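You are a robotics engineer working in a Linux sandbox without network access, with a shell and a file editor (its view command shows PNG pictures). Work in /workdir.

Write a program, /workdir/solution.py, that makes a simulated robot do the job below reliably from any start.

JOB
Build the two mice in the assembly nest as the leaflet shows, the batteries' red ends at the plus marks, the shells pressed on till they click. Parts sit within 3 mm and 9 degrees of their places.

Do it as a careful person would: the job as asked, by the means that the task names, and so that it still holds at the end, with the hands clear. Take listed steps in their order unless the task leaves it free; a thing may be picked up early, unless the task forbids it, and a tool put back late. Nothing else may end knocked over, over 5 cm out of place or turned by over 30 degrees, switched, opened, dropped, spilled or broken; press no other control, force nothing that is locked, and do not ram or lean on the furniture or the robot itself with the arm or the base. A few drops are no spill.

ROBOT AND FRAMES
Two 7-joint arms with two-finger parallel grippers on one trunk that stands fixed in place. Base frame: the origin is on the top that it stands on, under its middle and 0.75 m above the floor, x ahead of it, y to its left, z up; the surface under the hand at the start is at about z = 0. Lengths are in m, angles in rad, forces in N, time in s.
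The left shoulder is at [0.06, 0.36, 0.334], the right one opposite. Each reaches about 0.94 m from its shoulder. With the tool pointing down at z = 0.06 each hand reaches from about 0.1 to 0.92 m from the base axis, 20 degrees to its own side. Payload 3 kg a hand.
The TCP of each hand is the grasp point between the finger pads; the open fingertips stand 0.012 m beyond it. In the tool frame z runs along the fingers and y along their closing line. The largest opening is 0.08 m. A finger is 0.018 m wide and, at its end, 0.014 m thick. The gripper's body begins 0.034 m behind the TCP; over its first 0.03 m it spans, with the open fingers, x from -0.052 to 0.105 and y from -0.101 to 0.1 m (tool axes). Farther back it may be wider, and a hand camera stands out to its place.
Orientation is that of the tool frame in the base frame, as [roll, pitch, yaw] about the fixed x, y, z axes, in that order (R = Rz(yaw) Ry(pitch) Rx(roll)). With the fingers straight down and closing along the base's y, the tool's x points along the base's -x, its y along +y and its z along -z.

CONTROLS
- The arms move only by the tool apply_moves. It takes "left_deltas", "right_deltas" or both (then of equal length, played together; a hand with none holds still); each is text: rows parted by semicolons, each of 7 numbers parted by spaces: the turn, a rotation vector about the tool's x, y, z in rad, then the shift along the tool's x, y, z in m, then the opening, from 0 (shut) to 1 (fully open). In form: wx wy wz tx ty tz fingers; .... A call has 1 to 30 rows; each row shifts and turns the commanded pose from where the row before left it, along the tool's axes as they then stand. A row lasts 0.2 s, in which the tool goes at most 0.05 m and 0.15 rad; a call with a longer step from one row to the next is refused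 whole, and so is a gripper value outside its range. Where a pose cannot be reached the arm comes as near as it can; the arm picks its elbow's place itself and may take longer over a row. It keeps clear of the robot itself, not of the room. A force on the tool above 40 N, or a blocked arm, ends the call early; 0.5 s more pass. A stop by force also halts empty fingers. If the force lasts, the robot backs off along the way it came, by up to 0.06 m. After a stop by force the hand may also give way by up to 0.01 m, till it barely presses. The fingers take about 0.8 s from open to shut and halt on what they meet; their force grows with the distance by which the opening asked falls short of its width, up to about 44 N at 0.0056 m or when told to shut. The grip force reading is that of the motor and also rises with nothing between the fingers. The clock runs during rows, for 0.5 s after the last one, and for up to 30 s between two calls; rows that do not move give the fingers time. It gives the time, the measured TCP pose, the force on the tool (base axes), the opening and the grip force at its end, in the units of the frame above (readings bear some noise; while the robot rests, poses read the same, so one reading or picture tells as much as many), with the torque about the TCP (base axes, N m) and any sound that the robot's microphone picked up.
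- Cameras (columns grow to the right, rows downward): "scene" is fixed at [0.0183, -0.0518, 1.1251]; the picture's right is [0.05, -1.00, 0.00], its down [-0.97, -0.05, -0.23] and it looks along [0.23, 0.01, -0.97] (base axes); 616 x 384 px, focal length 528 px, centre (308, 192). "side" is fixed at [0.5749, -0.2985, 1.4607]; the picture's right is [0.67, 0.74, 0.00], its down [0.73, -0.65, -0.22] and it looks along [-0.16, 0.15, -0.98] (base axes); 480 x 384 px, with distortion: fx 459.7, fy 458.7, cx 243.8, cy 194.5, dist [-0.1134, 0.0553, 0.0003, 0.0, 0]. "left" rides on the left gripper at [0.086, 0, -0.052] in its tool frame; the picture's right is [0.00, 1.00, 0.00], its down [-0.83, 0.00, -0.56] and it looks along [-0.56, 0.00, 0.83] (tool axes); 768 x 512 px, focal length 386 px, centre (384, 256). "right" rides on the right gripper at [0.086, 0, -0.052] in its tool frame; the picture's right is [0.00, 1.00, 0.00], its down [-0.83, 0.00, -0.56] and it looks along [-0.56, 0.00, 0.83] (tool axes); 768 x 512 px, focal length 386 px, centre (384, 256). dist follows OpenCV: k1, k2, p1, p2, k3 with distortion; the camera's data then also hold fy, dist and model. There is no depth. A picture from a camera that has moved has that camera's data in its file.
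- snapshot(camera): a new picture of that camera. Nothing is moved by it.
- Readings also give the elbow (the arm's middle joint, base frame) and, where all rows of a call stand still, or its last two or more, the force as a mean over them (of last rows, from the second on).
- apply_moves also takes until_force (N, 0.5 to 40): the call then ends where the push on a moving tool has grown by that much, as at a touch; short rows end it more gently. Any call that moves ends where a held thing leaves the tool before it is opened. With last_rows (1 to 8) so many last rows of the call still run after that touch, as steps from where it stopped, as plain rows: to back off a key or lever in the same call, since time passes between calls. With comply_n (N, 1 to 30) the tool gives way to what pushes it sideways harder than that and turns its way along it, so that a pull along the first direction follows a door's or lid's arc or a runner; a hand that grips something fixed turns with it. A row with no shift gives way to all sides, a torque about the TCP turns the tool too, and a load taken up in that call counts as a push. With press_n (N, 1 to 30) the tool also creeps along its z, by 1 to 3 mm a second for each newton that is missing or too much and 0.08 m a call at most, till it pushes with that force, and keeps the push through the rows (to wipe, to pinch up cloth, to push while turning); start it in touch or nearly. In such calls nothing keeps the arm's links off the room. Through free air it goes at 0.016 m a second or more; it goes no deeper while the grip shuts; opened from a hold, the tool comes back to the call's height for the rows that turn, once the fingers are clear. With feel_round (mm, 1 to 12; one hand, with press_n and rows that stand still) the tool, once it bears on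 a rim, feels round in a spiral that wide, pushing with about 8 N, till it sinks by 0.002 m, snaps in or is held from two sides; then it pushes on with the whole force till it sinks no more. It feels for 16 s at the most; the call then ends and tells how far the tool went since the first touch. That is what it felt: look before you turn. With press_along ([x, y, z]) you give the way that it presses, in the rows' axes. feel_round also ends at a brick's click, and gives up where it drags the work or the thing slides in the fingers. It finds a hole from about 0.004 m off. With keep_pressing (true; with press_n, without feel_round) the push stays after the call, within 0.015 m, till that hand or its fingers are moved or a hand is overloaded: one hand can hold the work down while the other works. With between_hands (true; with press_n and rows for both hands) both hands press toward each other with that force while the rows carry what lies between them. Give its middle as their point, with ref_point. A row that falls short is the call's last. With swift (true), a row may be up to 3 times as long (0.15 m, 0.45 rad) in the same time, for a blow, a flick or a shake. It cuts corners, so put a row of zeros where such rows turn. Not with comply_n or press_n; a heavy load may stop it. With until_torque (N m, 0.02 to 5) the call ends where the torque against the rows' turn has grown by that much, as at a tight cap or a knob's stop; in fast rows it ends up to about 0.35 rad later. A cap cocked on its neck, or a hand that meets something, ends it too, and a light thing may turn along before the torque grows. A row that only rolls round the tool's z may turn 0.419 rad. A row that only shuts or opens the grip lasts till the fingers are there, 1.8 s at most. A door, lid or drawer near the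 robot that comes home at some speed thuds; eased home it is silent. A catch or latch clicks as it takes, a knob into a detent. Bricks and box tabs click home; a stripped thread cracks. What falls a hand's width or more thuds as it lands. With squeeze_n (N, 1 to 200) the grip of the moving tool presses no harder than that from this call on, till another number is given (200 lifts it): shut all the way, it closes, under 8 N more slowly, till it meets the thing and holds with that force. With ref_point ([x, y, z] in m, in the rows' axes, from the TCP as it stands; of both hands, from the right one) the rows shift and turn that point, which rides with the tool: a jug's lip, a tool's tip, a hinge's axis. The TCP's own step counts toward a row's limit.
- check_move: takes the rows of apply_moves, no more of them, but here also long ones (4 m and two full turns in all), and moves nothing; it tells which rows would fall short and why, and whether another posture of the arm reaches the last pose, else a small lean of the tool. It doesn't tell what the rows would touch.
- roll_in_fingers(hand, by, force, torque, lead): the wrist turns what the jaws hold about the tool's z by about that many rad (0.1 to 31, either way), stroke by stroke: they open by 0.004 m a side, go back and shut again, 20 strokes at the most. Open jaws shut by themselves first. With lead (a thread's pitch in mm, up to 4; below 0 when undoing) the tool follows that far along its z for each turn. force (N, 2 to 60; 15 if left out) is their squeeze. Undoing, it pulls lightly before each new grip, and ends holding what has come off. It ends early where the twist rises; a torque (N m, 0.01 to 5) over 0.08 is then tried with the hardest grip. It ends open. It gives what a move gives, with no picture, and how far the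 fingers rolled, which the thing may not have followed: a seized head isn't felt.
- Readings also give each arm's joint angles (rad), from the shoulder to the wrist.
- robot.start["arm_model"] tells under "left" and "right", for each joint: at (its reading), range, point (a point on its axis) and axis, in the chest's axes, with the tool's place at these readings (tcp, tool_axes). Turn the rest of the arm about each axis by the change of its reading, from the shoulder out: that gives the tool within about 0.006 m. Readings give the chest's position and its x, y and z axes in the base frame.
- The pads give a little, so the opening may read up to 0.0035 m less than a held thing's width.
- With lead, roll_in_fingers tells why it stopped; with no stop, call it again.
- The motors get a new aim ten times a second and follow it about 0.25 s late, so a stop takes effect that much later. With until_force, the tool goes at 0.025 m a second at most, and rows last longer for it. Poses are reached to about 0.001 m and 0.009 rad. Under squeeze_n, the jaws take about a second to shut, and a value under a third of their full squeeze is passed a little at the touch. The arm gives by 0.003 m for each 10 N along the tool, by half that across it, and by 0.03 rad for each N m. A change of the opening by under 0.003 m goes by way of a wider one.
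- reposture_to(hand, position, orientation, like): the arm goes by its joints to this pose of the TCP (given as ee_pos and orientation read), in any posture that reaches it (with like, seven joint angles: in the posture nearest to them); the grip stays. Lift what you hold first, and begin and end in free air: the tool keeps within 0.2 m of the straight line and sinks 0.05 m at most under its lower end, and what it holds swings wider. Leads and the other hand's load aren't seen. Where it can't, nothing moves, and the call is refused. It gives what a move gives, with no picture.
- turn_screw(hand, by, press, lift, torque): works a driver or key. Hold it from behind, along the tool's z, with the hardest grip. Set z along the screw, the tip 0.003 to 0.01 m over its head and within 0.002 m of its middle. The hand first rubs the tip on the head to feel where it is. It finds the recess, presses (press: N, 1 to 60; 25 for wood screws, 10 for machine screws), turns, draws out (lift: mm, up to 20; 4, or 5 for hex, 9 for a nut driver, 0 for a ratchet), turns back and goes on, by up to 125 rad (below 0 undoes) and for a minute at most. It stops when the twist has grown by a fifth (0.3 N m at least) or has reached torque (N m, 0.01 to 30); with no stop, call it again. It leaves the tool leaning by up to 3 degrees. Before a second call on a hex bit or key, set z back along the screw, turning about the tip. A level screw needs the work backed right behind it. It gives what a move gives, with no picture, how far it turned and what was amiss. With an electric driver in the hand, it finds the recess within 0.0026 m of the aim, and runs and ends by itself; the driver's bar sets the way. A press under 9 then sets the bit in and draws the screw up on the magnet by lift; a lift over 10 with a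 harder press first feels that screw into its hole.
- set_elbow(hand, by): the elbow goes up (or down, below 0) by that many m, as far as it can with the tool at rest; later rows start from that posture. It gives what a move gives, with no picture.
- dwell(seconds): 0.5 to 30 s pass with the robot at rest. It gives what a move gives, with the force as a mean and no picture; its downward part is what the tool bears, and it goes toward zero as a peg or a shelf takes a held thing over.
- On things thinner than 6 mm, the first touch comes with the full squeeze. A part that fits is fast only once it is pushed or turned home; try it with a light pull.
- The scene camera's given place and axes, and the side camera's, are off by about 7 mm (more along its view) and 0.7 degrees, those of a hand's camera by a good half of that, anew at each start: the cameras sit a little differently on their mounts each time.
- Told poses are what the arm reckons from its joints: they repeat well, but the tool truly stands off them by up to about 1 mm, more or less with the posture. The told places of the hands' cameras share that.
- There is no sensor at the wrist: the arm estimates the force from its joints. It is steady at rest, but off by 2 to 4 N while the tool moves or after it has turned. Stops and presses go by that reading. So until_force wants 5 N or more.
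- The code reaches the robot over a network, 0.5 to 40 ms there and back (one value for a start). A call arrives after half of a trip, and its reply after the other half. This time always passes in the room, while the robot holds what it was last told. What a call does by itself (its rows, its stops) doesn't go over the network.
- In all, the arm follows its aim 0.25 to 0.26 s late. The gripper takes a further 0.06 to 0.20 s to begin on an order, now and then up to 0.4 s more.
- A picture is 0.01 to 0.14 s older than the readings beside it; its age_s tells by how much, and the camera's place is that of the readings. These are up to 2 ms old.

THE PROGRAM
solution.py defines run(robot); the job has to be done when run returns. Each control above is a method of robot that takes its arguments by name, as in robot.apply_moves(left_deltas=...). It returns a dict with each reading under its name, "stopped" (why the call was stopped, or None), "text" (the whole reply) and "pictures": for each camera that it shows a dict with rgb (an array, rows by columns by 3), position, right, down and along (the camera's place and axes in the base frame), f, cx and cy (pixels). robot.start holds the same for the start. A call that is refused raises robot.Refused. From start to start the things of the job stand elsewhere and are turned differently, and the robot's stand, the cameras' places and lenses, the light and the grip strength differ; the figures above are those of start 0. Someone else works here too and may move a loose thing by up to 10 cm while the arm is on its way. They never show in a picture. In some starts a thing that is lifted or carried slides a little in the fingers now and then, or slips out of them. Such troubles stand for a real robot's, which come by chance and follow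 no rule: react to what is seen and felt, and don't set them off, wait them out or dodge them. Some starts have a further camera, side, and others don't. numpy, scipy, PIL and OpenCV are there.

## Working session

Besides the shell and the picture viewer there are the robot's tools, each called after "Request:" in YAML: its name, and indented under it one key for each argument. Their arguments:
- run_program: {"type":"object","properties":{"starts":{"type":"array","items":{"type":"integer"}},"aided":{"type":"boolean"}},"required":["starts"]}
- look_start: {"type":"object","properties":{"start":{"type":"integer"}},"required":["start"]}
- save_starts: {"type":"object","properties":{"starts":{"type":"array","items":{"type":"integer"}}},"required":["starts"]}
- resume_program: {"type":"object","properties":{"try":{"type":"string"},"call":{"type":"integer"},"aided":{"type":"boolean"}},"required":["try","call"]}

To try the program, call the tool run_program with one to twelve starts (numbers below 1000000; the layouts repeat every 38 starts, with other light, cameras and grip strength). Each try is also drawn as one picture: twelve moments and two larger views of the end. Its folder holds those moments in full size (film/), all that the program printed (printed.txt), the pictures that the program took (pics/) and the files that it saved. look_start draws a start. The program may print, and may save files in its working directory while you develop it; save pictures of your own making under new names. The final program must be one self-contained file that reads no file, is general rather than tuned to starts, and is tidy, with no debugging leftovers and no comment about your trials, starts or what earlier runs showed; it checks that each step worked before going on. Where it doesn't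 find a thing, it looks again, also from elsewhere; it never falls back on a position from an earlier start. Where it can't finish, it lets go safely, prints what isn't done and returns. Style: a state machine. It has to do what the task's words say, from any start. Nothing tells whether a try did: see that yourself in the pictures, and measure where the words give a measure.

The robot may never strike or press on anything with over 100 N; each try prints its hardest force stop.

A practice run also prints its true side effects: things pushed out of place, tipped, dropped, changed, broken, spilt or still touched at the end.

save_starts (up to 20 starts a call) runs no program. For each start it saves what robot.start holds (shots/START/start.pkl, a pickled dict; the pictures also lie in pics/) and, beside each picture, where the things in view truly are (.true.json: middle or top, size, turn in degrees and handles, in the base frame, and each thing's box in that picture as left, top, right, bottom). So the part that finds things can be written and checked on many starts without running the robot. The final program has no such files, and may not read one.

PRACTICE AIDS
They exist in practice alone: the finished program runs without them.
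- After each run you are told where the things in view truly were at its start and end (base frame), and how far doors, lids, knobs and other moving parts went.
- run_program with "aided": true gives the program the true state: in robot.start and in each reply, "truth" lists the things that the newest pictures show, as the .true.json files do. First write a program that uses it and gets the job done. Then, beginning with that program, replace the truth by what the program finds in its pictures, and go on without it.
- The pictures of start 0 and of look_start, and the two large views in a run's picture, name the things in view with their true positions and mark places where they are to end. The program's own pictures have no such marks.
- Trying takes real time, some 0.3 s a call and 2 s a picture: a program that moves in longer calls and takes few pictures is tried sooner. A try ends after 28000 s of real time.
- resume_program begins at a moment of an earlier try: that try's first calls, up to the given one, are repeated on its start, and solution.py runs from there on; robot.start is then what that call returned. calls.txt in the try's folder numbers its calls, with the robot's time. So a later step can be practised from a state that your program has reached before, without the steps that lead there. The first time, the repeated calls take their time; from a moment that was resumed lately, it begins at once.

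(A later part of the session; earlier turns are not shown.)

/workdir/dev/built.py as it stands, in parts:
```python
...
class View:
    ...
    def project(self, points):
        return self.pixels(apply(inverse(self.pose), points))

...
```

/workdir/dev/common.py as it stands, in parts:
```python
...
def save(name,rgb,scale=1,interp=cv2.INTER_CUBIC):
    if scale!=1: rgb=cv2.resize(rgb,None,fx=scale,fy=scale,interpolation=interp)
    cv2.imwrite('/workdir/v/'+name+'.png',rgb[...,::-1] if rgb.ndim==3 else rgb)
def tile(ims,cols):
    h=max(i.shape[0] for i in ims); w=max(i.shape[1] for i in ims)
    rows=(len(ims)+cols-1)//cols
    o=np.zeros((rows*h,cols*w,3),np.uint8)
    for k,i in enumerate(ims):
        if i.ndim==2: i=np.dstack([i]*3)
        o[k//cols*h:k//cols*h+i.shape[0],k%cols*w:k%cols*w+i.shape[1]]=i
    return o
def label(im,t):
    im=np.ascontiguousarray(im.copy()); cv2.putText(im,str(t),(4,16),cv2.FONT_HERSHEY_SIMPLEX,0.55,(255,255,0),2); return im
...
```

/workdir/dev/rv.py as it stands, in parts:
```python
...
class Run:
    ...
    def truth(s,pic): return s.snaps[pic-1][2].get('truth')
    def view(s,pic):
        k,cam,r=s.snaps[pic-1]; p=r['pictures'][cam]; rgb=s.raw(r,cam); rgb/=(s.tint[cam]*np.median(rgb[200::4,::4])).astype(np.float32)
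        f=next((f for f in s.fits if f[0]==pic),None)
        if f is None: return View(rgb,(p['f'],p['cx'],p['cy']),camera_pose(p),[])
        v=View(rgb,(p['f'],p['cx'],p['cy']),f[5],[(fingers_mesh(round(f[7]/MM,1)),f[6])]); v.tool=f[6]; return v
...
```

Request:
run_program:
  starts: [74,75,89,98]

```text
start 74: the program ran to its end; ended at 816 s after 464 calls; force stops 0; side effects: none; picture: runs/031_start74/film.png
truly, at the start (base frame, m): white mouse base middle [0.582, 0.29, 0.008], turned 119.0 degrees; circuit board middle [0.377, 0.223, 0.009], turned 22.0 degrees; scroll wheel middle [0.286, 0.143, 0.026], turned -84.0 degrees; red-tipped battery middle [0.205, -0.031, 0.005], turned 85.0 degrees; small receiver middle [0.212, 0.246, 0.009], turned 86.0 degrees; blue mouse base middle [0.382, -0.22, 0.008], turned 51.0 degrees; circuit board middle [0.375, -0.325, 0.009], turned -176.0 degrees; scroll wheel middle [0.218, -0.301, 0.026], turned -63.0 degrees; red-tipped battery middle [0.21, -0.449, 0.005], turned -141.0 degrees; small receiver middle [0.299, -0.424, 0.009], turned -147.0 degrees; white button shell middle [0.399, 0.1, 0.015], turned -119.0 degrees; white battery cover middle [0.132, 0.107, 0.015], turned 100.0 degrees; blue button shell middle [0.462, -0.421, 0.015], turned -56.0 degrees; blue battery cover middle [0.233, -0.126, 0.015], turned -177.0 degrees; leaflet middle [0.613, -0.036, 0.133], turned -88.0 degrees; parts holder middle [0.218, -0.301, 0.014], turned -63.0 degrees
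truly, at the end (base frame, m): white mouse base middle [0.366, -0.005, 0.028], turned -89.0 degrees; circuit board middle [0.386, -0.005, 0.039], turned -89.0 degrees; scroll wheel middle [0.394, -0.005, 0.045], turned -89.0 degrees; red-tipped battery middle [0.348, -0.116, 0.033], turned -90.0 degrees; small receiver middle [0.331, -0.006, 0.037], turned 91.0 degrees; blue mouse base middle [0.365, -0.116, 0.028], turned -90.0 degrees; circuit board middle [0.385, -0.116, 0.039], turned -90.0 degrees; scroll wheel middle [0.392, -0.115, 0.045], turned -90.0 degrees; red-tipped battery middle [0.35, -0.005, 0.033], turned -89.0 degrees; small receiver middle [0.329, -0.116, 0.037], turned -90.0 degrees; white button shell middle [0.393, -0.005, 0.042], turned -89.0 degrees; white battery cover middle [0.34, -0.006, 0.042], turned -89.0 degrees; blue button shell middle [0.392, -0.115, 0.042], turned -90.0 degrees; blue battery cover middle [0.338, -0.116, 0.042], turned -90.0 degrees
The white mouse has its white base.
The blue mouse has its blue base.
The blue mouse has its circuit board.
The white mouse has its circuit board.
The white mouse has its wheel.
The blue mouse has its wheel.
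The blue mouse has its battery.
The white mouse has its battery.
The white mouse has its receiver.
The blue mouse has its receiver.
The blue mouse has its blue button shell.
The white mouse has its white button shell.
The blue mouse has its blue battery cover.
The white mouse has its white battery cover.
Both mice are built.

start 75: the program ran to its end; ended at 881 s after 490 calls; force stops 1, the hardest at 40 N; side effects: none; picture: runs/031_start75/film.png
truly, at the start (base frame, m): white mouse base middle [0.412, 0.118, 0.008], turned -89.0 degrees; circuit board middle [0.178, 0.161, 0.009], turned 148.0 degrees; scroll wheel middle [0.27, 0.19, 0.026], turned -88.0 degrees; red-tipped battery middle [0.394, 0.263, 0.005], turned -107.0 degrees; small receiver middle [0.175, -0.116, 0.009], turned 7.0 degrees; blue mouse base middle [0.497, -0.371, 0.008], turned 14.0 degrees; circuit board middle [0.368, 0.021, 0.024], turned 90.0 degrees; scroll wheel middle [0.325, -0.318, 0.026], turned -88.0 degrees; red-tipped battery middle [0.194, -0.405, 0.005], turned -39.0 degrees; small receiver middle [0.24, -0.198, 0.009], turned 88.0 degrees; white button shell middle [0.388, 0.335, 0.015], turned -9.0 degrees; white battery cover middle [0.221, 0.343, 0.015], turned 15.0 degrees; blue button shell middle [0.25, -0.131, 0.015], turned -20.0 degrees; blue battery cover middle [0.39, -0.48, 0.015], turned 140.0 degrees; leaflet middle [0.611, -0.043, 0.133], turned -88.0 degrees; parts holder middle [0.27, 0.19, 0.014], turned -88.0 degrees
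truly, at the end (base frame, m): white mouse base middle [0.366, -0.006, 0.028], turned -89.0 degrees; circuit board middle [0.386, -0.005, 0.039], turned -89.0 degrees; scroll wheel middle [0.393, -0.005, 0.045], turned -89.0 degrees; red-tipped battery middle [0.35, -0.006, 0.033], turned -89.0 degrees; small receiver middle [0.331, -0.006, 0.037], turned 91.0 degrees; blue mouse base middle [0.365, -0.115, 0.028], turned -90.0 degrees; circuit board middle [0.384, -0.115, 0.039], turned -90.0 degrees; scroll wheel middle [0.393, -0.115, 0.045], turned -90.0 degrees; red-tipped battery middle [0.349, -0.115, 0.033], turned -90.0 degrees; small receiver middle [0.33, -0.115, 0.037], turned 90.0 degrees; white button shell middle [0.394, -0.005, 0.043], turned -89.0 degrees; white battery cover middle [0.34, -0.006, 0.042], turned -90.0 degrees; blue button shell middle [0.392, -0.115, 0.042], turned -90.0 degrees; blue battery cover middle [0.339, -0.115, 0.042], turned -90.0 degrees
The blue mouse has its blue base.
The white mouse has its white base.
The blue mouse has its circuit board.
The white mouse has its circuit board.
The white mouse has its wheel.
The blue mouse has its wheel.
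The white mouse has its battery.
The blue mouse has its battery.
The white mouse has its receiver.
The blue mouse has its receiver.
The white mouse has its white button shell.
The blue mouse has its blue button shell.
The blue mouse has its blue battery cover.
The white mouse has its white battery cover.
Both mice are built.

start 89: the program ran to its end; ended at 998 s after 556 calls; force stops 0; side effects: none; picture: runs/031_start89/film.png
truly, at the start (base frame, m): white mouse base middle [0.284, 0.365, 0.008], turned -59.0 degrees; circuit board middle [0.15, 0.076, 0.009], turned -42.0 degrees; scroll wheel middle [0.197, 0.134, 0.026], turned -63.0 degrees; red-tipped battery middle [0.436, -0.105, 0.013], turned 145.0 degrees; blue mouse base middle [0.381, -0.215, 0.008], turned -73.0 degrees; circuit board middle [0.167, -0.267, 0.009], turned 16.0 degrees; scroll wheel middle [0.266, -0.27, 0.026], turned -90.0 degrees; red-tipped battery middle [0.192, -0.032, 0.005], turned -62.0 degrees; small receiver middle [0.487, -0.158, 0.009], turned -175.0 degrees; white button shell middle [0.53, 0.338, 0.015], turned 13.0 degrees; white battery cover middle [0.408, 0.114, 0.015], turned 17.0 degrees; blue button shell middle [0.383, -0.347, 0.015], turned -174.0 degrees; blue battery cover middle [0.561, -0.405, 0.015], turned 165.0 degrees; leaflet middle [0.619, -0.06, 0.133], turned -90.0 degrees; parts holder middle [0.266, -0.27, 0.014], turned -90.0 degrees
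truly, at the end (base frame, m): white mouse base middle [0.365, -0.005, 0.028], turned -90.0 degrees; circuit board middle [0.385, -0.005, 0.039], turned -90.0 degrees; scroll wheel middle [0.393, -0.005, 0.045], turned -90.0 degrees; red-tipped battery middle [0.349, -0.115, 0.033], turned -90.0 degrees; small receiver middle [0.331, -0.115, 0.037], turned 91.0 degrees; blue mouse base middle [0.366, -0.115, 0.028], turned -90.0 degrees; circuit board middle [0.385, -0.115, 0.039], turned -90.0 degrees; scroll wheel middle [0.393, -0.115, 0.045], turned -90.0 degrees; red-tipped battery middle [0.35, -0.005, 0.033], turned -90.0 degrees; white button shell middle [0.392, -0.005, 0.042], turned -89.0 degrees; white battery cover middle [0.339, -0.005, 0.042], turned -90.0 degrees; blue button shell middle [0.393, -0.115, 0.042], turned -90.0 degrees; blue battery cover middle [0.339, -0.115, 0.042], turned -90.0 degrees
The white mouse has its white base.
Setback in GRASP: the left arm was stopped: stopped in row 6 (left hand): the held thing left the tool; the commanded pose is now the measured one
Setback in GRASP: the fingers stopped 7 mm above the blue base
The blue mouse has its blue base.
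The white mouse has its circuit board.
Setback in GRASP: the left arm was stopped: it fell short
Setback in ALIGN: the circuit board has shifted in the fingers
The blue mouse has its circuit board.
The white mouse has its wheel.
The blue mouse has its wheel.
The white mouse has its battery.
The blue mouse has its battery.
The blue mouse has its receiver.
The white mouse has its receiver.
The white mouse has its white button shell.
The blue mouse has its blue button shell.
The white mouse has its white battery cover.
The blue mouse has its blue battery cover.
Both mice are built.

start 98: the program ran to its end; ended at 1087 s after 613 calls; force stops 0; side effects: none; picture: runs/031_start98/film.png
truly, at the start (base frame, m): white mouse base middle [0.329, 0.263, 0.008], turned -127.0 degrees; circuit board middle [0.247, 0.494, 0.009], turned -25.0 degrees; scroll wheel middle [0.173, 0.301, 0.026], turned -86.0 degrees; red-tipped battery middle [0.19, 0.069, 0.005], turned -111.0 degrees; small receiver middle [0.419, 0.232, 0.009], turned 111.0 degrees; blue mouse base middle [0.225, -0.394, 0.008], turned 59.0 degrees; circuit board middle [0.32, -0.046, 0.013], turned 149.0 degrees; scroll wheel middle [0.231, -0.15, 0.026], turned -93.0 degrees; red-tipped battery middle [0.325, -0.152, 0.005], turned -136.0 degrees; small receiver middle [0.157, 0.026, 0.009], turned 11.0 degrees; white button shell middle [0.376, 0.376, 0.015], turned -24.0 degrees; white battery cover middle [0.272, 0.386, 0.015], turned 30.0 degrees; blue button shell middle [0.429, -0.107, 0.015], turned 80.0 degrees; blue battery cover middle [0.057, -0.108, 0.015], turned 158.0 degrees; leaflet middle [0.542, 0.159, 0.133], turned -89.0 degrees; parts holder middle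 [0.173, 0.301, 0.014], turned -86.0 degrees
truly, at the end (base frame, m): white mouse base middle [0.315, 0.145, 0.028], turned -91.0 degrees; circuit board middle [0.334, 0.145, 0.039], turned -92.0 degrees; scroll wheel middle [0.342, 0.145, 0.045], turned -92.0 degrees; red-tipped battery middle [0.3, 0.035, 0.033], turned -90.0 degrees; small receiver middle [0.28, 0.034, 0.037], turned 90.0 degrees; blue mouse base middle [0.316, 0.035, 0.028], turned -90.0 degrees; circuit board middle [0.335, 0.035, 0.039], turned -90.0 degrees; scroll wheel middle [0.343, 0.035, 0.045], turned -90.0 degrees; red-tipped battery middle [0.299, 0.145, 0.033], turned -91.0 degrees; small receiver middle [0.28, 0.145, 0.037], turned -92.0 degrees; white button shell middle [0.342, 0.145, 0.043], turned -91.0 degrees; white battery cover middle [0.288, 0.145, 0.042], turned -90.0 degrees; blue button shell middle [0.343, 0.035, 0.043], turned -90.0 degrees; blue battery cover middle [0.289, 0.035, 0.042], turned -90.0 degrees
The white mouse has its white base.
Setback in ALIGN: the blue base has shifted in the fingers
Setback in ALIGN: the blue base has shifted in the fingers
The blue mouse has its blue base.
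The blue mouse has its circuit board.
The white mouse has its circuit board.
The blue mouse has its wheel.
The white mouse has its wheel.
The blue mouse has its battery.
The white mouse has its battery.
The blue mouse has its receiver.
The white mouse has its receiver.
The white mouse has its white button shell.
Setback in GRASP: the blue button shell doesn't show where it lay
Setback in EXAMINE: the blue button shell seems to lie elsewhere
The blue mouse has its blue button shell.
The blue mouse has its blue battery cover.
The white mouse has its white battery cover.
Both mice are built.
```

```bash
cd /workdir; ls runs/031_start75; grep -c . runs/031_start75/calls.txt; for s in 74 75 89 98; do grep -ci "snap\b\|heard" runs/031_start$s/calls.txt; done; grep -i "heard\|40 N\|force" runs/031_start75/calls.txt | cut -c1-220 | tail -8
```

```text
calls.txt
film
film.png
pics
printed.txt
solution.py
490
0
0
0
0
```

View /workdir/runs/031_start98/film.png

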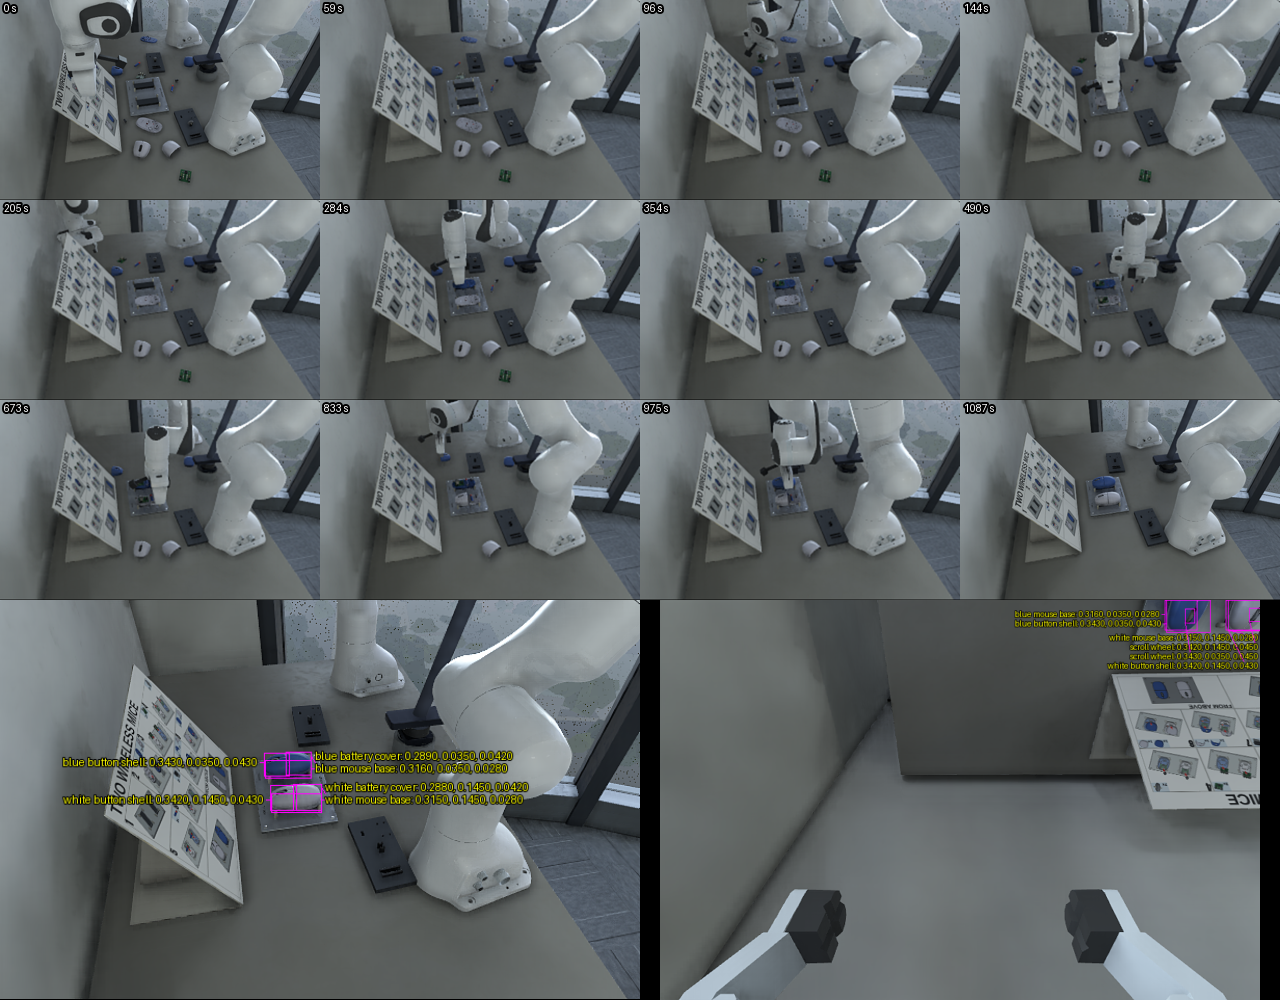

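```bash
cd /workdir/dev; cat tr.py | head -20; cat calls.py | head -30; cat rv.py; cat bat.py; cat trace_run.py
```

```text
"""tr.py run[,start] [from [to]] : compact trace; without a range: only the setbacks and successes"""
import sys,re,glob
a=sys.argv[1].split(',')
for d in sorted(glob.glob('/workdir/runs/%03d_start%s'%(int(a[0]),a[1] if a[1:] else '*'))):
    L=open(d+'/trace.txt').read().split('\n'); call=0; out=[]; lo=int(sys.argv[2]) if sys.argv[2:] else None; hi=int(sys.argv[3]) if sys.argv[3:] else 1e9
    for l in L:
        m=re.match(r'([A-Z]+) call (\d+) t \d+ ?(.*)',l)
        if m: call=int(m[2])
        l=re.sub(r' +',' ',l).replace('[ ','[').replace(' ]',']').replace('truth-est','T').replace('circuit board','board').replace('battery cover','cover').replace('button shell','shell').replace('-0. ','0 ').replace('. ',' ').replace('.]',']')
        if lo is None:
            if l.startswith('>>'): out.append(' +%s'%l.split('has its')[-1].strip(' .') if 'has its' in l else '\n[%d]%s'%(call,l[2:].replace(' Setback in','')[:100]))
        elif lo<=call<=hi:
            if m:
                if m[1] not in('CHOOSE','RECOVER','RELEASE'): out.append('\n%s %s'%(m[1][:3],m[2]))
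            else: out.append(' |'+l[:200])
    print('==',d.split('/')[-1],''.join(out))
"""calls.py run,start from to : the calls and their replies in brief"""
from rv import *
R=Run(sys.argv[1])
for k in range(int(sys.argv[2]),int(sys.argv[3])+1):
    name,kw,r=R.calls[k-1]
    if name=='snapshot': print(k,'snapshot'); continue
    if isinstance(r,str): print(k,name,'REFUSED'); continue
    a=kw.get('hand') or ('left' if 'left_deltas' in kw else 'right'); rows=kw.get(a+'_deltas','').split(';')
    o={x:v for x,v in kw.items() if x in('until_force','press_n','squeeze_n')}
    print(k,name[:5],a[0],len(rows),o or '','t%.1f'%r['time_s'],(np.array(r[a+'_ee_pos'])*1e3).round(1),'F',np.array(r[a+'_force']).round(1),'w%.1f'%(r[a+'_width']*1e3),(r['stopped'] or '')[:int(os.environ.get('W',70))],r.get('heard') or '',np.array(r[a+'_joint angles']).round(2) if os.environ.get('Q') else '')
"""offline access to a recorded run: R=Run(dir|'19' |'19,0'); R.view(pic), R.fits, R.truth(pic); CLI: rv.py run pic[:kind] ... -> v/rv.png"""
from off import *
import glob
def rundir(r):
    if os.path.isdir(str(r)): return r
    a=str(r).split(','); return sorted(glob.glob('/workdir/runs/%03d_start%s'%(int(a[0]),a[1] if a[1:] else '*')))[0]
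class Run:
    def __init__(s,r):
        s.dir=rundir(r); s.start,s.calls=pickle.load(open(s.dir+'/rec.pkl','rb')); s.fits=pickle.load(open(s.dir+'/fits.pkl','rb'))
        s.snaps=[(k,c[1]['camera'],c[2]) for k,c in enumerate(s.calls) if c[0]=='snapshot']; s.tint={}
        for k,cam,r in s.snaps:
            if cam not in s.tint: s.tint[cam]=unit(np.median(s.raw(r,cam)[200:].reshape(-1,3),axis=0))*3**.5
    def raw(s,r,cam): return cv2.imdecode(r['pictures'][cam]['rgb'],1).astype(np.float32)
    def truth(s,pic): return s.snaps[pic-1][2].get('truth')
    def view(s,pic):
        k,cam,r=s.snaps[pic-1]; p=r['pictures'][cam]; rgb=s.raw(r,cam); rgb/=(s.tint[cam]*np.median(rgb[200::4,::4])).astype(np.float32)
        f=next((f for f in s.fits if f[0]==pic),None)
        if f is None: return View(rgb,(p['f'],p['cx'],p['cy']),camera_pose(p),[])
        v=View(rgb,(p['f'],p['cx'],p['cy']),f[5],[(fingers_mesh(round(f[7]/MM,1)),f[6])]); v.tool=f[6]; return v
    def at(s,pic): return [(f[1],f[2],f[3] or KD[f[2]].mesh,f[4],[(KD[n].mesh,p) for n,p in f[8]]) for f in s.fits if f[0]==pic]
if __name__=='__main__':
    R=Run(sys.argv[1]); ims=[]
    for a in sys.argv[2:]:
        pic,*key=a.split(':'); pic=int(pic); v=R.view(pic)
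        if key==['raw']: ims.append(label(cv2.resize((255*np.clip(v.rgb[::-1,::-1]/2.3,0,1)**.7).astype(np.uint8),(630,420),interpolation=cv2.INTER_AREA),a)); continue
        for tag,name,m,p,o in R.at(pic):
            if not key or key[0] in name: ims.append(label(draw(v,[(m,p,o)]),'%d %s %s'%(pic,tag,name)))
    save('rv',tile(ims,min(len(ims),3 if len(ims)!=4 else 2)))
"""bench_at(R,n,pic): the bench roughly as the program knew it when it took a picture"""
from rv import *
import re
def built_at(R,pic):
    out=[]
    for l in open(R.dir+'/trace.txt'):
        m=re.search(r'pic (\d+)',l)
        if m and int(m[1])>=pic: break
        m=re.match(r'>> The (\w+) mouse has its (.*)\.',l)
        if m: out.append((m[1],KD[m[2]]))
    return out
def bench_at(R,n,pic):
    rig,b=found(n%38)
    for f in R.fits:
        if f[2]=='nest' and f[0]<=pic: b.nest.pose=f[4]
    T=[t for i in range(pic) for t in R.truth(i+1) or []]
    for c,k in built_at(R,pic):
        if c in b.mice: b.mice[c].mesh=b.mice[c].mesh.joined(k.mesh,k.seat)
        else: b.mice[c]=Thing(k.mesh,b.nest.pose@k.seat,k)
        b.built.append(Thing(k.mesh,b.mice[c].pose@k.seat,k))
    for c,m in b.mice.items():
        for f in R.fits:
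            if f[0]<=pic and f[2]==m.kind.name and f[3] is not None: m.pose=f[4]
    now=[t for t in R.truth(pic) if 'centre' in t]
    b.things=[t for t in b.things if not t.kind.grips or any(u['name']==TN[t.kind.name] and np.linalg.norm(u['centre']-t.centre)<.006 for u in now)]
    return rig,b
def nearest_truth(R,pic,thing):
    c=[u for u in R.truth(pic) or [] if u['name']==TN.get(thing.kind.name) and 'centre' in u]
    return min(c,key=lambda u:np.linalg.norm(u['centre']-thing.centre),default=None)
"""logging wrapper: trace.txt, rec.pkl (calls+replies), fits.pkl (what was fitted in which picture)"""
import re, built as S, dbg, pickle, time, os, sys, numpy as np, traceback, builtins, cv2
dbg.bind(S); d6=dbg.d6
np.set_printoptions(suppress=True,linewidth=200,precision=1)
class Rec:
    def __init__(s,robot,log): s.r=robot; s.start=robot.start; s.Refused=robot.Refused; s.calls=[]; s.log=log; s.pics=0; s.truth=None; s.wait=0
    def __getattr__(s,k):
        f=getattr(s.r,k)
        def g(**kw):
            t=time.time()
            try: r=f(**kw)
            except s.Refused as e: s.calls.append((k,kw,str(e))); s.log('   REFUSED',k,kw.get('hand'),np.round(kw.get('position',0),3)*1e3,e); raise
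            s.wait+=time.time()-t; q=dict(r); q['real']=time.time()-t
            if k=='snapshot':
                s.pics+=1; s.truth=r.get('truth'); q['pictures']={c:{**p,'rgb':cv2.imencode('.png',p['rgb'])[1]} for c,p in r['pictures'].items()}
            s.calls.append((k,kw,q))
            if r.get('stopped') and 'force on the tool changed' not in r['stopped'] or r.get('heard'): s.log('   call',len(s.calls),k,r.get('stopped'),r.get('heard'))
            return r
        return g
def run(robot,out='.',quiet=True,hook=None):
    f=open(out+'/trace.txt','w'); T0=time.time(); fits=[]; cur=['']; setbacks=[]
    def log(*a): builtins.print(*a,file=f,flush=True)
    def pr(*a):
        log('>>',*a)
        if not str(a[0]).startswith('The white mouse has') and not str(a[0]).startswith('The blue mouse has'): setbacks.append('[%d] %s'%(len(rec.calls),str(a[0])[:110]))
    S.print=pr; rec=Rec(robot,log); job=S.Job(rec); J=S.Job
    def tr(t):
        c=[u for u in rec.truth or [] if u['name']==dbg.TN.get(t.kind.name) and 'centre' in u]
        if not c: return ''
        u=min(c,key=lambda u:np.linalg.norm(u['centre']-t.centre)); return 'truth-est %s tilt %s/%.0f'%((u['centre']-t.centre)*1e3,u['tilt'],np.degrees(S.lean(t.pose)))
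    def keep(tag,t,view,others=()): fits.append((rec.pics,cur[0]+' '+tag,t.kind.name,t.mesh if t in job.bench.mice.values() else None,t.pose.copy(),view.pose,job.arm.pose,job.arm.width,[(o.kind.name,o.pose.copy()) for o in others]))
    def refit(thing,view,slack,reaches,also=()):
        p=thing.pose; J.refit(job,thing,view,slack,reaches,also); log('   refit',thing.kind.name,d6(p,thing.pose),'%.2f'%thing.score,'pic',rec.pics,tr(thing)); keep('refit',thing,view,also)
    def measure(view):
        g=job.arm.grip; r=J.measure_grip(job,view); s=S.step_of(job.arm.grip@S.inverse(g)); c=job.part.mesh.centre
        log('   grip',(S.apply(job.arm.grip,c)-S.apply(g,c))*1e3,np.degrees(s[3:]),'moved %.1f score %.2f w %.1f'%(r*1e3,job.part.score,job.arm.width*1e3),'pic',rec.pics,tr(job.part)); keep('held',job.part,view); return r
    def refresh(view,point,reach,stale=()):
        r=J.refresh(job,view,point,reach,stale); log('   found','; '.join('%s %.2f'%(t.kind.name,t.score) for t in r),'pic',rec.pics)
        for t in r: keep('found',t,view)
        return r
    job.refit,job.measure_grip,job.refresh=refit,measure,refresh
    def wrap(name):
        def g():
            cur[0]=name; log(name.upper(),'call',len(rec.calls),'t %.0f'%(time.time()-T0),job.part.kind.name if job.part and name not in('choose','search') else '')
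            try: return getattr(J,name)(job)
            finally:
                if name=='plan' and job.pick and job.pick.push is not None: log('   shove',job.pick.arm.name,job.pick.push[:3,3]*1e3,job.pick.pose[:3,3]*1e3,job.pick.pose[:3,2],job.pick.gap)
                elif name=='plan' and job.pick: log('   pick',job.pick.arm.name,'grip %d cost %.1f total %.1f gap %.0f'%(job.part.kind.grips.index(job.pick.grip),job.pick.grip.cost,job.pick.cost,job.pick.gap*1e3),job.part.centre*1e3,job.colours,job.pick.joints,tr(job.part))
                if name=='inspect' and job.put: log('   put',job.put.colour,'cost %.1f'%job.put.cost,job.put.pose[:3,3]*1e3,job.put.joints)
                if name=='lower': log('   lowered',d6(job.goal(),job.arm.pose),'F',job.arm.force,job.rig.sounds)
                if name=='survey': log('   things','; '.join('%s %.2f'%(t.kind.name,t.score) for t in job.bench.things))
        return g
    for st in S.State:
        if st.name!='DONE': setattr(job,st.name.lower(),wrap(st.name.lower()))
    m=re.search(r'start(\d+)',os.getcwd()); N=int(m[1]) if m else 0
    if 380<=N<760: import x_drop; x_drop.install(job,S,log,N)
    try: hook(job,log) if hook else job.run()
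    except Exception: log(traceback.format_exc()); setbacks.append(traceback.format_exc()[-500:])
    finally:
        if out=='.': pickle.dump((robot.start,rec.calls),open('rec.pkl','wb'))
        pickle.dump(fits,open(out+'/fits.pkl','wb'))
        builtins.print('\n'.join(setbacks[:5]+setbacks[5:][-2:]),'| real %.0fs wait %.0fs'%(time.time()-T0,rec.wait))
```

```bash
cd /workdir/dev; grep -A3 "^LOWER.*shell\|^LOWER.*cover" ../runs/030_start38/trace.txt | cut -c1-170 | grep -v "^--\|RELEASE\|CHECK" | head -20; python - <<'E'
from rv import *
R=Run('30,67')
for pic in range(1,8):
    v=R.view(pic); p=np.array([[.108,-.102,.012]]); print(pic, v.pose[:3,3].round(2), v.project(p).round(0), [ (np.array(u['centre'])*1e3).round() for u in R.truth(pic) if 'receiver' in u['name']])
E
```

```text
LOWER call 382 t 1139 white button shell
   lowered [ 0.  -0.8  1.2  0.1 -0.1 -0.1] F [-0.9 -0.7  3.8] []
LOWER call 417 t 1243 blue button shell
   lowered [0.4 0.2 0.7 0.  0.1 0. ] F [ 0.  -0.9  1.9] []
LOWER call 453 t 1362 white battery cover
   call 456 apply_moves stopped in row 12 (left hand): the force on the tool changed by as much as was asked; the commanded pose now lies on the row's line, as far along 
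   lowered [-0.2 -0.1  1.1 -0.2 -0.3 -0.2] F [-0.4  1.1  3.1] ['snap']
LOWER call 486 t 1477 blue battery cover
   lowered [-0.5  0.6 -0.7  0.1 -0.1  0.1] F [ 1.3 -0.4  1.2] []
CHOOSE call 491 t 1489 
LOWER call 508 t 1543 blue battery cover
   call 511 apply_moves stopped in row 10 (right hand): the force on the tool changed by as much as was asked; the commanded pose now lies on the row's line, as far along
   lowered [-0.3  0.1  0.2  0.1 -0.3 -0. ] F [-0.5  0.7  1.9] ['snap']
1 [0.36 0.55 0.43] [[ 615. -344.]] [array([318., 298.,   9.]), array([ 108., -102.,    9.]), array([265., 650.,  26.])]
2 [0.38 0.3  0.44] [[ 638. -109.]] [array([318., 298.,   9.]), array([ 108., -102.,    9.])]
3 [0.34 0.08 0.44] [[591.  90.]] [array([318., 298.,   9.]), array([ 108., -102.,    9.])]
4 [ 0.33 -0.13  0.43] [[589. 281.]] [array([318., 298.,   9.]), array([ 108., -102.,    9.])]
5 [ 0.38 -0.34  0.42] [[638. 476.]] [array([318., 298.,   9.]), array([ 108., -102.,    9.])]
6 [ 0.38 -0.39  0.42] [[ -76. -493.]] [array([318., 298.,   9.]), array([ 108., -102.,    9.])]
7 [ 0.36 -0.06  0.24] [[ 538. -154.]] [array([318., 298.,   9.]), array([ 108., -102.,    9.])]
```

```bash
cd /workdir/dev; python tr.py 30,38 375 425 | cut -c1-330; python calls.py 30,38 383 392;  python - <<'E'
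from rv import *
R=Run('30,67')
ims=[]
for pic in (3,4,5):
    v=R.view(pic); p=v.project(np.array([[.108,-.102,.012]]))[0].round().astype(int)
    im=(255*np.clip(v.rgb/2.3,0,1)**.7).astype(np.uint8); im=np.pad(im,((60,60),(60,60),(0,0)))
    c=im[p[1]:p[1]+120,p[0]:p[0]+120]; ims.append(label(cv2.resize(c,(480,480),interpolation=cv2.INTER_CUBIC),str(pic)))
save('rv',tile(ims,3))
E
```

```text
== 030_start38 
INS 377 | grip [0.3 -0.1 0.1] [0 -0.6 -0.1] moved 0.5 score 0.72 w 55.9 pic 74 T [-0.2 -0.3 -0.2] tilt 0/0 | put white cost 0.8 [377.2 -5 40.4] [0.9 0.3 0 2.5 0 0.4 -2.3]
ALI 378 | grip [0.2 0 -0.1] [0.1 0.2 -0.2] moved 0.3 score 0.59 w 55.9 pic 75 T [0.4 -0.4 0.6] tilt 0/0 | refit white base [-0.4 0.3 -0.3 0 -0.2 -0.1] 0.49 pic 75 T [0 -0.4 -9.9] tilt 0/0
LOW 382 | lowered [0 -0.8 1.2 0.1 -0.1 -0.1] F [-0.9 -0.7 3.8] []
CHE 387 | refit white base [-0.3 0.5 -0.3 0.1 0.1 0.2] 0.48 pic 76 T [0.3 0.1 -9.7] tilt 0/0 | refit white shell [-0.2 0 0.9 -0.1 1.7 -1.3] 0.62 pic 76 T [0.7 -0.4 1.1] tilt 0/1
PRE 391 | call 395 apply_moves stopped in row 17 (right hand): the force on the tool changed by as much as was asked; the commanded pose now lies on the row's line, as far along as the tool got snap
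CHE 396 | refit white base [-0.6 0.1 -0.2 0 0.2 -0.1] 0.56 pic 77 T [0.8 -1 -9.5] tilt 0/0 |>> The white mouse has its white shell.
EXA 399 | found blue shell 1.49 pic 78
PLA 403 | pick left grip 30 cost 0.0 total 1.1 gap 12 [365.4 -252.6 15.2] ['blue'] [1.1 0.8 0 1.6 0 0.8 -0.7] T [-0.4 -0.4 -0.2] tilt 0/0
GRA 403 | refit blue shell [-1 -0.1 -0.1 0.2 -0.1 -0] 0.53 pic 79 T [-0.3 0.7 -0.1] tilt 0/0
INS 413 | grip [0.7 0.1 0.1] [0.2 -1.1 0.3] moved 1.1 score 0.36 w 55.9 pic 80 T [0.3 0.7 0.1] tilt 0/1 | put blue cost 0.8 [376.1 -116.1 39.4] [1 0.5 0 2.1 0 0.5 -2.1]
ALI 414 | grip [0 0 -0] [0 0.2 0] moved 0.1 score 0.47 w 55.9 pic 81 T [0.5 -0.2 0.5] tilt 1/0 | refit blue base [0.4 0.5 0.3 0 0.1 -0.3] 0.43 pic 81 T [0.7 -0.2 -9.7] tilt 0/0
LOW 417 | lowered [0.4 0.2 0.7 0 0.1 0] F [0 -0.9 1.9] []
CHE 422 | refit blue base [0.3 0 -0.1 -0.1 -0.1 0.7] 0.34 pic 82 T [0.5 -0.2 -9.5] tilt 0/0 | refit blue shell [0 -0.2 0.4 -0.2 -0.7 0.2] 0.47 pic 82 T [1.3 0.2 0.7] tilt 0/1
383 apply r 9 {'until_force': 8} t672.8 [377.1  -4.6  49.4] F [ 1.1  1.2 -1.4] w55.9   
384 apply r 16 {'until_force': 6} t676.1 [376.7  -4.5  40.6] F [ 0.2 -2.1  0.7] w55.9 stopped in row 14 (right hand): the force on the tool changed by as mu  
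385 apply r 16 {'until_force': 22} t679.3 [376.5  -3.9  38.9] F [-0.9 -0.7  3.8] w55.9 stopped in row 13 (right hand): the force on the tool changed by as mu  
386 apply r 3 {'squeeze_n': 200} t681.0 [376.6  -4.2  37.9] F [-1.   1.   0.7] w63.8   
387 apply r 3  t682.1 [376.1  -4.7  48.4] F [-0.7  0.9  0.4] w63.8   
388 apply r 4  t683.4 [376.1  -4.8  72.8] F [-1.4  0.4 -0.6] w63.8   
389 apply r 3 {'squeeze_n': 200} t684.9 [376.1  -4.8  72.8] F [-1.3  0.7 -0.4] w79.9   
390 snapshot
391 apply r 3  t686.6 [376.   -4.8  83.7] F [-1.6  0.4  0.3] w79.9   
392 apply r 3 {'squeeze_n': 200} t688.4 [376.   -4.8  83.6] F [-1.4  0.7  0. ] w11.8   
```

View /workdir/v/rv.png

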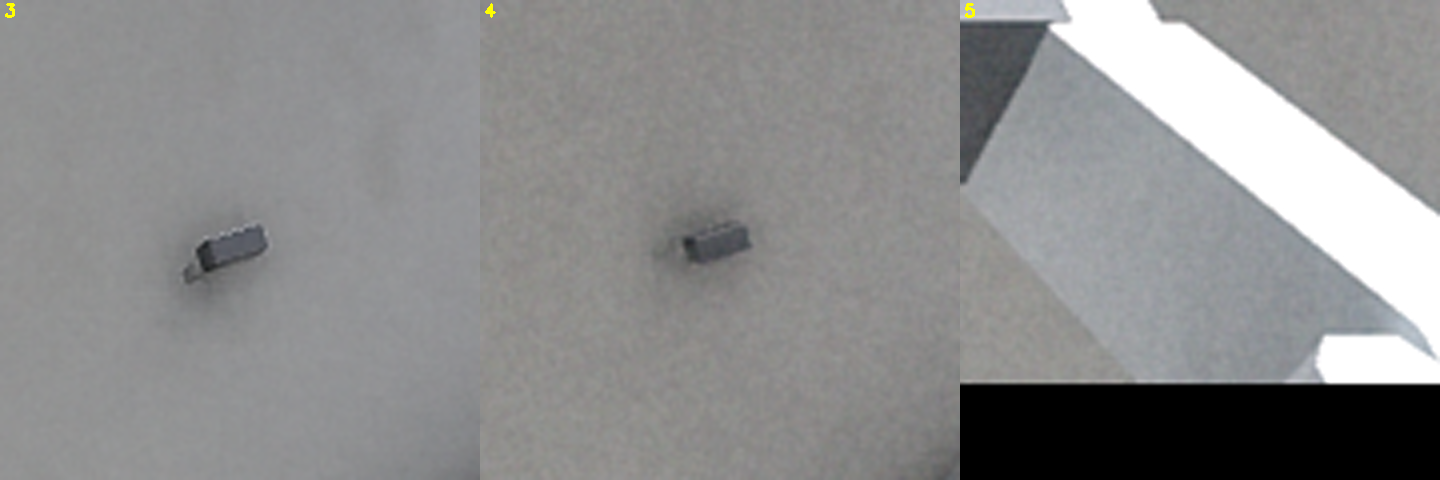

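```bash
cd /workdir/dev; python tr.py 30,38 417 520 | cut -c1-300; python calls.py 30,38 418 421;python calls.py 30,38 487 490; python calls.py 30,38 509 512
```

```text
== 030_start38 
LOW 417 | lowered [0.4 0.2 0.7 0 0.1 0] F [0 -0.9 1.9] []
CHE 422 | refit blue base [0.3 0 -0.1 -0.1 -0.1 0.7] 0.34 pic 82 T [0.5 -0.2 -9.5] tilt 0/0 | refit blue shell [0 -0.2 0.4 -0.2 -0.7 0.2] 0.47 pic 82 T [1.3 0.2 0.7] tilt 0/1
PRE 426 | call 432 apply_moves stopped in row 12 (left hand): the force on the tool changed by as much as was asked; the commanded pose now lies on the row's line, as far along as the tool got snap
CHE 433 | refit blue base [0.8 0.5 0 -0.2 -0.1 -0.7] 0.53 pic 83 T [-0.3 0.3 -9.5] tilt 0/0 |>> The blue mouse has its blue shell.
EXA 436 | found white cover 1.62 pic 84
PLA 439 | pick left grip 0 cost 0.0 total 3.0 gap 12 [372.5 397.8 15.3] ['white'] [-0.3 0 0.3 3 0 0.2 -1.1] T [-0.5 0.2 -0.3] tilt 0/0
GRA 439 | refit white cover [-0.2 -0.1 0.2 0 0 -0.1] 0.92 pic 85 T [-0.4 0 -0.5] tilt 0/0
INS 448 | grip [0.2 0.2 0.3] [0.2 -0.6 0.2] moved 0.7 score 0.93 w 56.4 pic 86 T [-0.1 -0.3 -0.1] tilt 0/0 | put white cost 1.8 [355.9 -4.2 40.1] [0.9 0.3 0 2.5 0 0.4 0.9]
ALI 449 | grip [0 0 0] [0.2 0 0] moved 0.1 score 0.80 w 56.4 pic 87 T [-0.4 -0.3 0.3] tilt 0/0 | refit white base [1.3 -0.5 0.3 0 0 -0.5] 0.64 pic 87 T [-0.5 -0.5 -10.5] tilt 0/0
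LOW 453 | call 456 apply_moves stopped in row 12 (left hand): the force on the tool changed by as much as was asked; the commanded pose now lies on the row's line, as far along as the tool got snap | lowered [-0.2 -0.1 1.1 -0.2 -0.3 -0.2] F [-0.4 1.1 3.1] ['snap']
CHE 458 | refit white base [0.3 0.4 0.4 0.1 -0.7 -0.9] 0.76 pic 88 T [-0.6 -0.8 -10.9] tilt 0/1 |>> The white mouse has its white cover.
EXA 462 | found blue cover 1.63 pic 89
PLA 467 | pick right grip 57 cost 1.6 total 10.2 gap 12 [213.9 -472.4 15.3] ['blue'] [-2.7 0.6 1.3 2.9 -0.3 1 0.8] T [0.1 0.4 -0.3] tilt 0/0
GRA 467 | refit blue cover [0.3 0.2 -0.1 0 0.1 -0.1] 0.77 pic 90 T [0.3 0.2 -0.3] tilt 0/1
INS 478 | grip [0 -0.1 0] [0.1 0.2 0.1] moved 0.2 score 0.74 w 56.4 pic 91 T [0.4 0.1 0.4] tilt 0/0 | put None cost 2.0 [350.8 169.1 14.8] [-0.2 1.1 1.1 2.1 -0.1 0.5 1.5]
ALI 479 | grip [-0.1 0 0] [0 0.2 0] moved 0.2 score 0.76 w 56.4 pic 92 T [0.7 0.3 -0] tilt 1/0
LOW 486 | lowered [-0.5 0.6 -0.7 0.1 -0.1 0.1] F [1.3 -0.4 1.2] []
EXA 491 | found blue cover 1.68 pic 93
PLA 494 | pick right grip 0 cost 0.0 total 2.1 gap 12 [361 158.9 15.3] ['blue'] [1.1 0.5 0 2 0 0.6 -1.3] T [0 0.1 -0.3] tilt 0/0
GRA 494 | refit blue cover [1 -0.3 -0.1 0 0 -0.2] 0.54 pic 94 T [0.5 -0.7 -0.2] tilt 0/0
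INS 503 | grip [0.9 0.1 0.3] [0.2 -0.9 0.1] moved 1.2 score 0.59 w 56.4 pic 95 T [-0.5 0.2 -0.3] tilt 0/1 | put blue cost 2.2 [357.8 -115.4 39.7] [0.6 0.1 0.1 2.8 0 0.3 0.7]
ALI 504 | grip [0.3 0.4 1.9] [-0.2 1.1 1.1] moved 2.8 score 0.38 w 56.1 pic 96 T [-0.3 0.5 0.9] tilt 2/1 | refit blue base [0.1 0.1 0 0 0 0.1] 0.45 pic 96 T [-0.4 0.1 -10.2] tilt 0/0
LOW 508 | call 511 apply_moves stopped in row 10 (right hand): the force on the tool changed by as much as was asked; the commanded pose now lies on the row's line, as far along as the tool got snap | lowered [-0.3 0.1 0.2 0.1 -0.3 -0] F [-0.5 0.7 1.9] ['snap']
CHE 513 | refit blue base [-1.1 0.2 0.4 0 0 -0.6] 0.39 pic 97 T [0.7 -0.1 -10.7] tilt 0/0 |>> The blue mouse has its blue cover.
FIN 517 |>> Both mice are built. |
418 apply l 8 {'until_force': 8} t738.3 [ 376.1 -115.7   49.9] F [-1.1  0.5 -1.1] w55.9   
419 apply l 16 {'until_force': 6} t741.8 [ 377.1 -116.2   40.5] F [0.2 2.1 1.5] w55.9 stopped in row 15 (left hand): the force on the tool changed by as muc  
420 apply l 15 {'until_force': 22} t745.1 [ 376.9 -115.8   39.1] F [ 0.  -0.9  1.9] w55.9 stopped in row 14 (left hand): the force on the tool changed by as muc  
421 apply l 3 {'squeeze_n': 200} t746.7 [ 376.9 -116.1   38. ] F [ 1.  -1.3 -1.2] w63.8   
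487 apply r 8 {'until_force': 8} t874.7 [350.7 168.7  25.1] F [-1.3 -1.1  0.1] w56.4   
488 apply r 16 {'until_force': 6} t878.1 [351.8 168.9  14.9] F [ 1.3 -0.4  1.2] w56.4 stopped in row 14 (right hand): the force on the tool changed by as mu  
489 apply r 3 {'squeeze_n': 200} t879.6 [351.8 169.   14.9] F [1.3 0.1 0.6] w64.4   
490 apply r 3  t880.7 [351.4 168.9  24.6] F [-0.1  0.1  0.6] w64.4   
509 apply r 8 {'until_force': 8} t917.5 [ 358.2 -115.5   52.1] F [ 0.6  0.3 -0.1] w56.1   
510 apply r 16 {'until_force': 6} t920.7 [ 358.3 -115.1   43. ] F [-0.4 -1.1  1.2] w56.1 stopped in row 13 (right hand): the force on the tool changed by as mu  
511 apply r 15 {'until_force': 22} t923.3 [ 358.6 -115.2   41.8] F [-0.5  0.7  1.9] w56.1 stopped in row 10 (right hand): the force on the tool changed by as mu snap 
512 apply r 3 {'squeeze_n': 200} t924.7 [ 358.8 -115.3   40.9] F [ 0.2  0.8 -0.7] w64.3   
```

```bash
cd /workdir/dev; cat off.py; cat src/c_vision.py | sed -n 1,110p; grep -n "PAINT" src/a_geometry.py src/b_models.py | head
```

```text
"""offline access to surveys"""
import mods,pickle,os,cv2,time,sys,numpy as np
S=mods.load_src(os.environ.get('UPTO','z')); globals().update({k:v for k,v in S.__dict__.items() if not k.startswith('__')})
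from common import tile,label,load,survey,save
from dbg import d6,draw,TN,bind
bind(S)
np.set_printoptions(suppress=True,linewidth=200,precision=2)
class Replay:
    Refused=KeyError
    def __init__(s,n): s.start,s.log=survey(n); s.k=0
    def snapshot(s,camera): s.k+=1; return s.log[s.k-1]
NOM=np.eye(4); NOM[:3,:3]=Rotation.from_matrix(np.array([[0,-.828,-.5607],[1,0,0],[0,-.5607,.828]])).as_matrix(); NOM[:3,3]=[.086,0,-.052]
def truths(n):
    st,log=survey(n); T={}
    for r in [st]+log:
        for t in r['truth']:
            if 'centre' in t: T[(t['name'],tuple(t['centre']))]=t
    return list(T.values())
def prep(n):
    rb=Replay(n); rig=Rig(rb); V=[]
    for a in rig.arms: a.mount=NOM
    for r in rb.log:
        (k,p),=r['pictures'].items(); a=rig.arms[k=='right']; a.pose=camera_pose(p)@inverse(NOM); a.width=.08
        was=a.sighted; V.append(rig.look(a))
        if not a.sighted: print('CAL failed',n,k)
    return rig,V
KD={k.name:k for tier in SEARCH_ORDER for k in tier}
def found(n):
    rig=Rig(Replay(n)); b=Bench(rig.space); b.things=[Thing(KD[k].mesh,p,KD[k],s) for k,p,s in pickle.load(open(f'/workdir/survey/found{n}.pkl','rb'))]
    rig.space.lay_out(b.nest,b.of(LEAFLET)[0]); return rig,b
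# ---------------------------------------------------------------- pictures and model fitting

TONES = np.array([(0.3, 0.59, 0.11), (-0.36, -0.7, 1.06), (0.9, -0.76, -0.14)], np.float32)  # brightness, two hues
SHADOW = 0.78   # the table's brightness close to a thing
GLOSS = 0.8     # how much of its hue a surface loses when seen at a grazing angle
UNSURE = 0.3    # a step in tone smaller than this may show either way round
HALO = 0.4      # by so many pixels blur and shadows may swell or shrink an outline
FAINT = 0.16    # the least step in tone that makes an edge
BEARINGS = np.array([turn("z", angle)[:2, 0] for angle in range(0, 180, 18)])


def tone(rgb):
    """Brightness and hue, each in units of its usual scatter."""
    tones = rgb @ TONES.T
    light, hue = tones[..., :1], tones[..., 1:]
    hue = hue / (np.hypot(hue[..., :1], hue[..., 1:]) + 0.5 * (light + 0.2))
    return np.concatenate([np.log(light + 0.1) / 0.3, hue / 0.17], axis=-1)


class View:
    """A white-balanced picture, the pose of its camera, and the fingers that stand in it."""

    def __init__(self, rgb, lens, pose, fingers):
        self.rgb, self.pose, self.fingers = rgb, pose, fingers
        self.focal, self.middle = lens[0], np.array(lens[1:]) - 0.5
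        self._evidence = {}

    def evidence(self, paint):
        """For each pixel, the chance that it shows this paint rather than a clearly different one."""
        if paint not in self._evidence:
            tones = tone(PAINT_COLOURS)
            rivals = [0] + [k for k in map(PAINT_NAMES.index, ("black", "white", "blue")) if np.linalg.norm(tones[k] - tones[paint]) > 1.3]
            self._evidence[paint] = self._nearness(paint) / (sum(map(self._nearness, [paint] + rivals)) + 0.03)
        return self._evidence[paint]

    def _tones(self):
        return cv2.split(tone(self.rgb))

    def _nearness(self, paint):
        spread = 1 + sum((plane - float(value)) ** 2 for plane, value in zip(self._tones, tone(PAINT_COLOURS[paint]))) / 4
        return 1 / (spread * spread * spread)

    def grain(self):
        """For each of the BEARINGS and each pixel, how much plainer an edge close by runs across that bearing than across the others."""
        planes = 0
        for plane, blur in zip(self._tones, (0.8, 1.3)):
            sharp = cv2.GaussianBlur(plane, (0, 0), blur) - cv2.GaussianBlur(plane, (0, 0), 3 * blur)
            right, down = cv2.Sobel(sharp, -1, 1, 0), cv2.Sobel(sharp, -1, 0, 1)
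            steepness = right ** 2 + down ** 2 + 1e-9
            plain = steepness / (steepness + 20 * np.median(steepness))
            planes = np.maximum(planes, [plain * ((right * x + down * y) ** 2 / steepness) ** 6 for x, y in BEARINGS.tolist()])
        planes = np.array([cv2.dilate(plane, np.ones((3, 3))) for plane in planes])
        return planes - planes.mean(0)

    def covered(self, scene):
        """The pixels that these meshes cover, and the picture's border."""
        mask = np.pad(np.zeros(np.array(self.rgb.shape[:2]) - 2, np.uint8), 1, constant_values=1)
        for mesh, pose in scene:
            for points in mesh.solids:
                local = apply(inverse(self.pose) @ pose, points)
                if local[:, 2].max() > 0.02:
                    local[:, 2] = np.maximum(local[:, 2], 0.02)
                    cv2.fillConvexPoly(mask, cv2.convexHull(self.pixels(local).round().astype(np.int32)), 1)
        return cv2.dilate(mask, np.ones((3, 3))) > 0

    def pixels(self, local):
        return self.middle + self.focal * local[..., :2] / np.maximum(local[..., 2:], 1e-3)

    def project(self, points):
        return self.pixels(apply(inverse(self.pose), points))

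    def inside(self, pixels, border=3):
        limit = np.array(self.rgb.shape[1::-1]) - 1 - border
        return ((pixels > border) & (pixels < limit)).all(-1)

    def rays(self, pixels):
        return np.c_[(pixels - self.middle) / self.focal, np.ones(len(pixels))]

    def on_level(self, pixels, z):
        """Where the rays through these pixels meet the level z."""
        rays = self.rays(pixels) @ self.pose[:3, :3].T
        return self.pose[:3, 3] + rays * (z - self.pose[2, 3]) / np.minimum(rays[:, 2:], -1e-3)

    def cast(self, pixels, scene):
        """Depth, shaded colour, paint and scene index of what each pixel should show (index -1: the table)."""
        count = len(pixels)
        depth, owner = np.full(count, np.inf), np.full(count, -1)
        colour, paint = np.full((count, 3), SHADOW), np.zeros(count, int)
        u, v = pixels.astype(np.float32).T
        rays = self.rays(pixels)
        for index, (mesh, pose) in enumerate(scene):
            relative = inverse(self.pose) @ pose
            local = apply(relative, mesh.points)
            normals = mesh.normals @ relative[:3, :3].T
            offset = (normals * local[mesh.faces[:, 0]]).sum(1)
            corners = self.pixels(local)[mesh.faces]
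            low, high = corners.min(1).astype(np.float32), corners.max(1).astype(np.float32)
            faces = np.flatnonzero((offset < 0) & (local[mesh.faces, 2].min(1) > 0.01)
                                   & (high > pixels.min(0, initial=1e9)).all(1) & (low < pixels.max(0, initial=-1e9)).all(1))
            if not len(faces):
                continue
            low, high = low[faces], high[faces]
            near = np.flatnonzero(((pixels > low.min(0)) & (pixels < high.max(0))).all(1))
            nu, nv = u[near, None], v[near, None]
            ray, face = np.nonzero((nu >= low[:, 0]) & (nu <= high[:, 0]) & (nv >= low[:, 1]) & (nv <= high[:, 1]))
            ray, face = near[ray], faces[face]
            spokes = corners[face] - pixels[ray, None]
            ahead = np.roll(spokes, -1, axis=1)
src/a_geometry.py:84:PAINTS = {  # colours in proportion to the table's
src/a_geometry.py:92:PAINT_NAMES = list(PAINTS)
src/a_geometry.py:93:PAINT_COLOURS = np.array(list(PAINTS.values()))
src/a_geometry.py:156:        self.paint = np.array([PAINT_NAMES.index(name) for _, _, paints in solids for name in paints])
```

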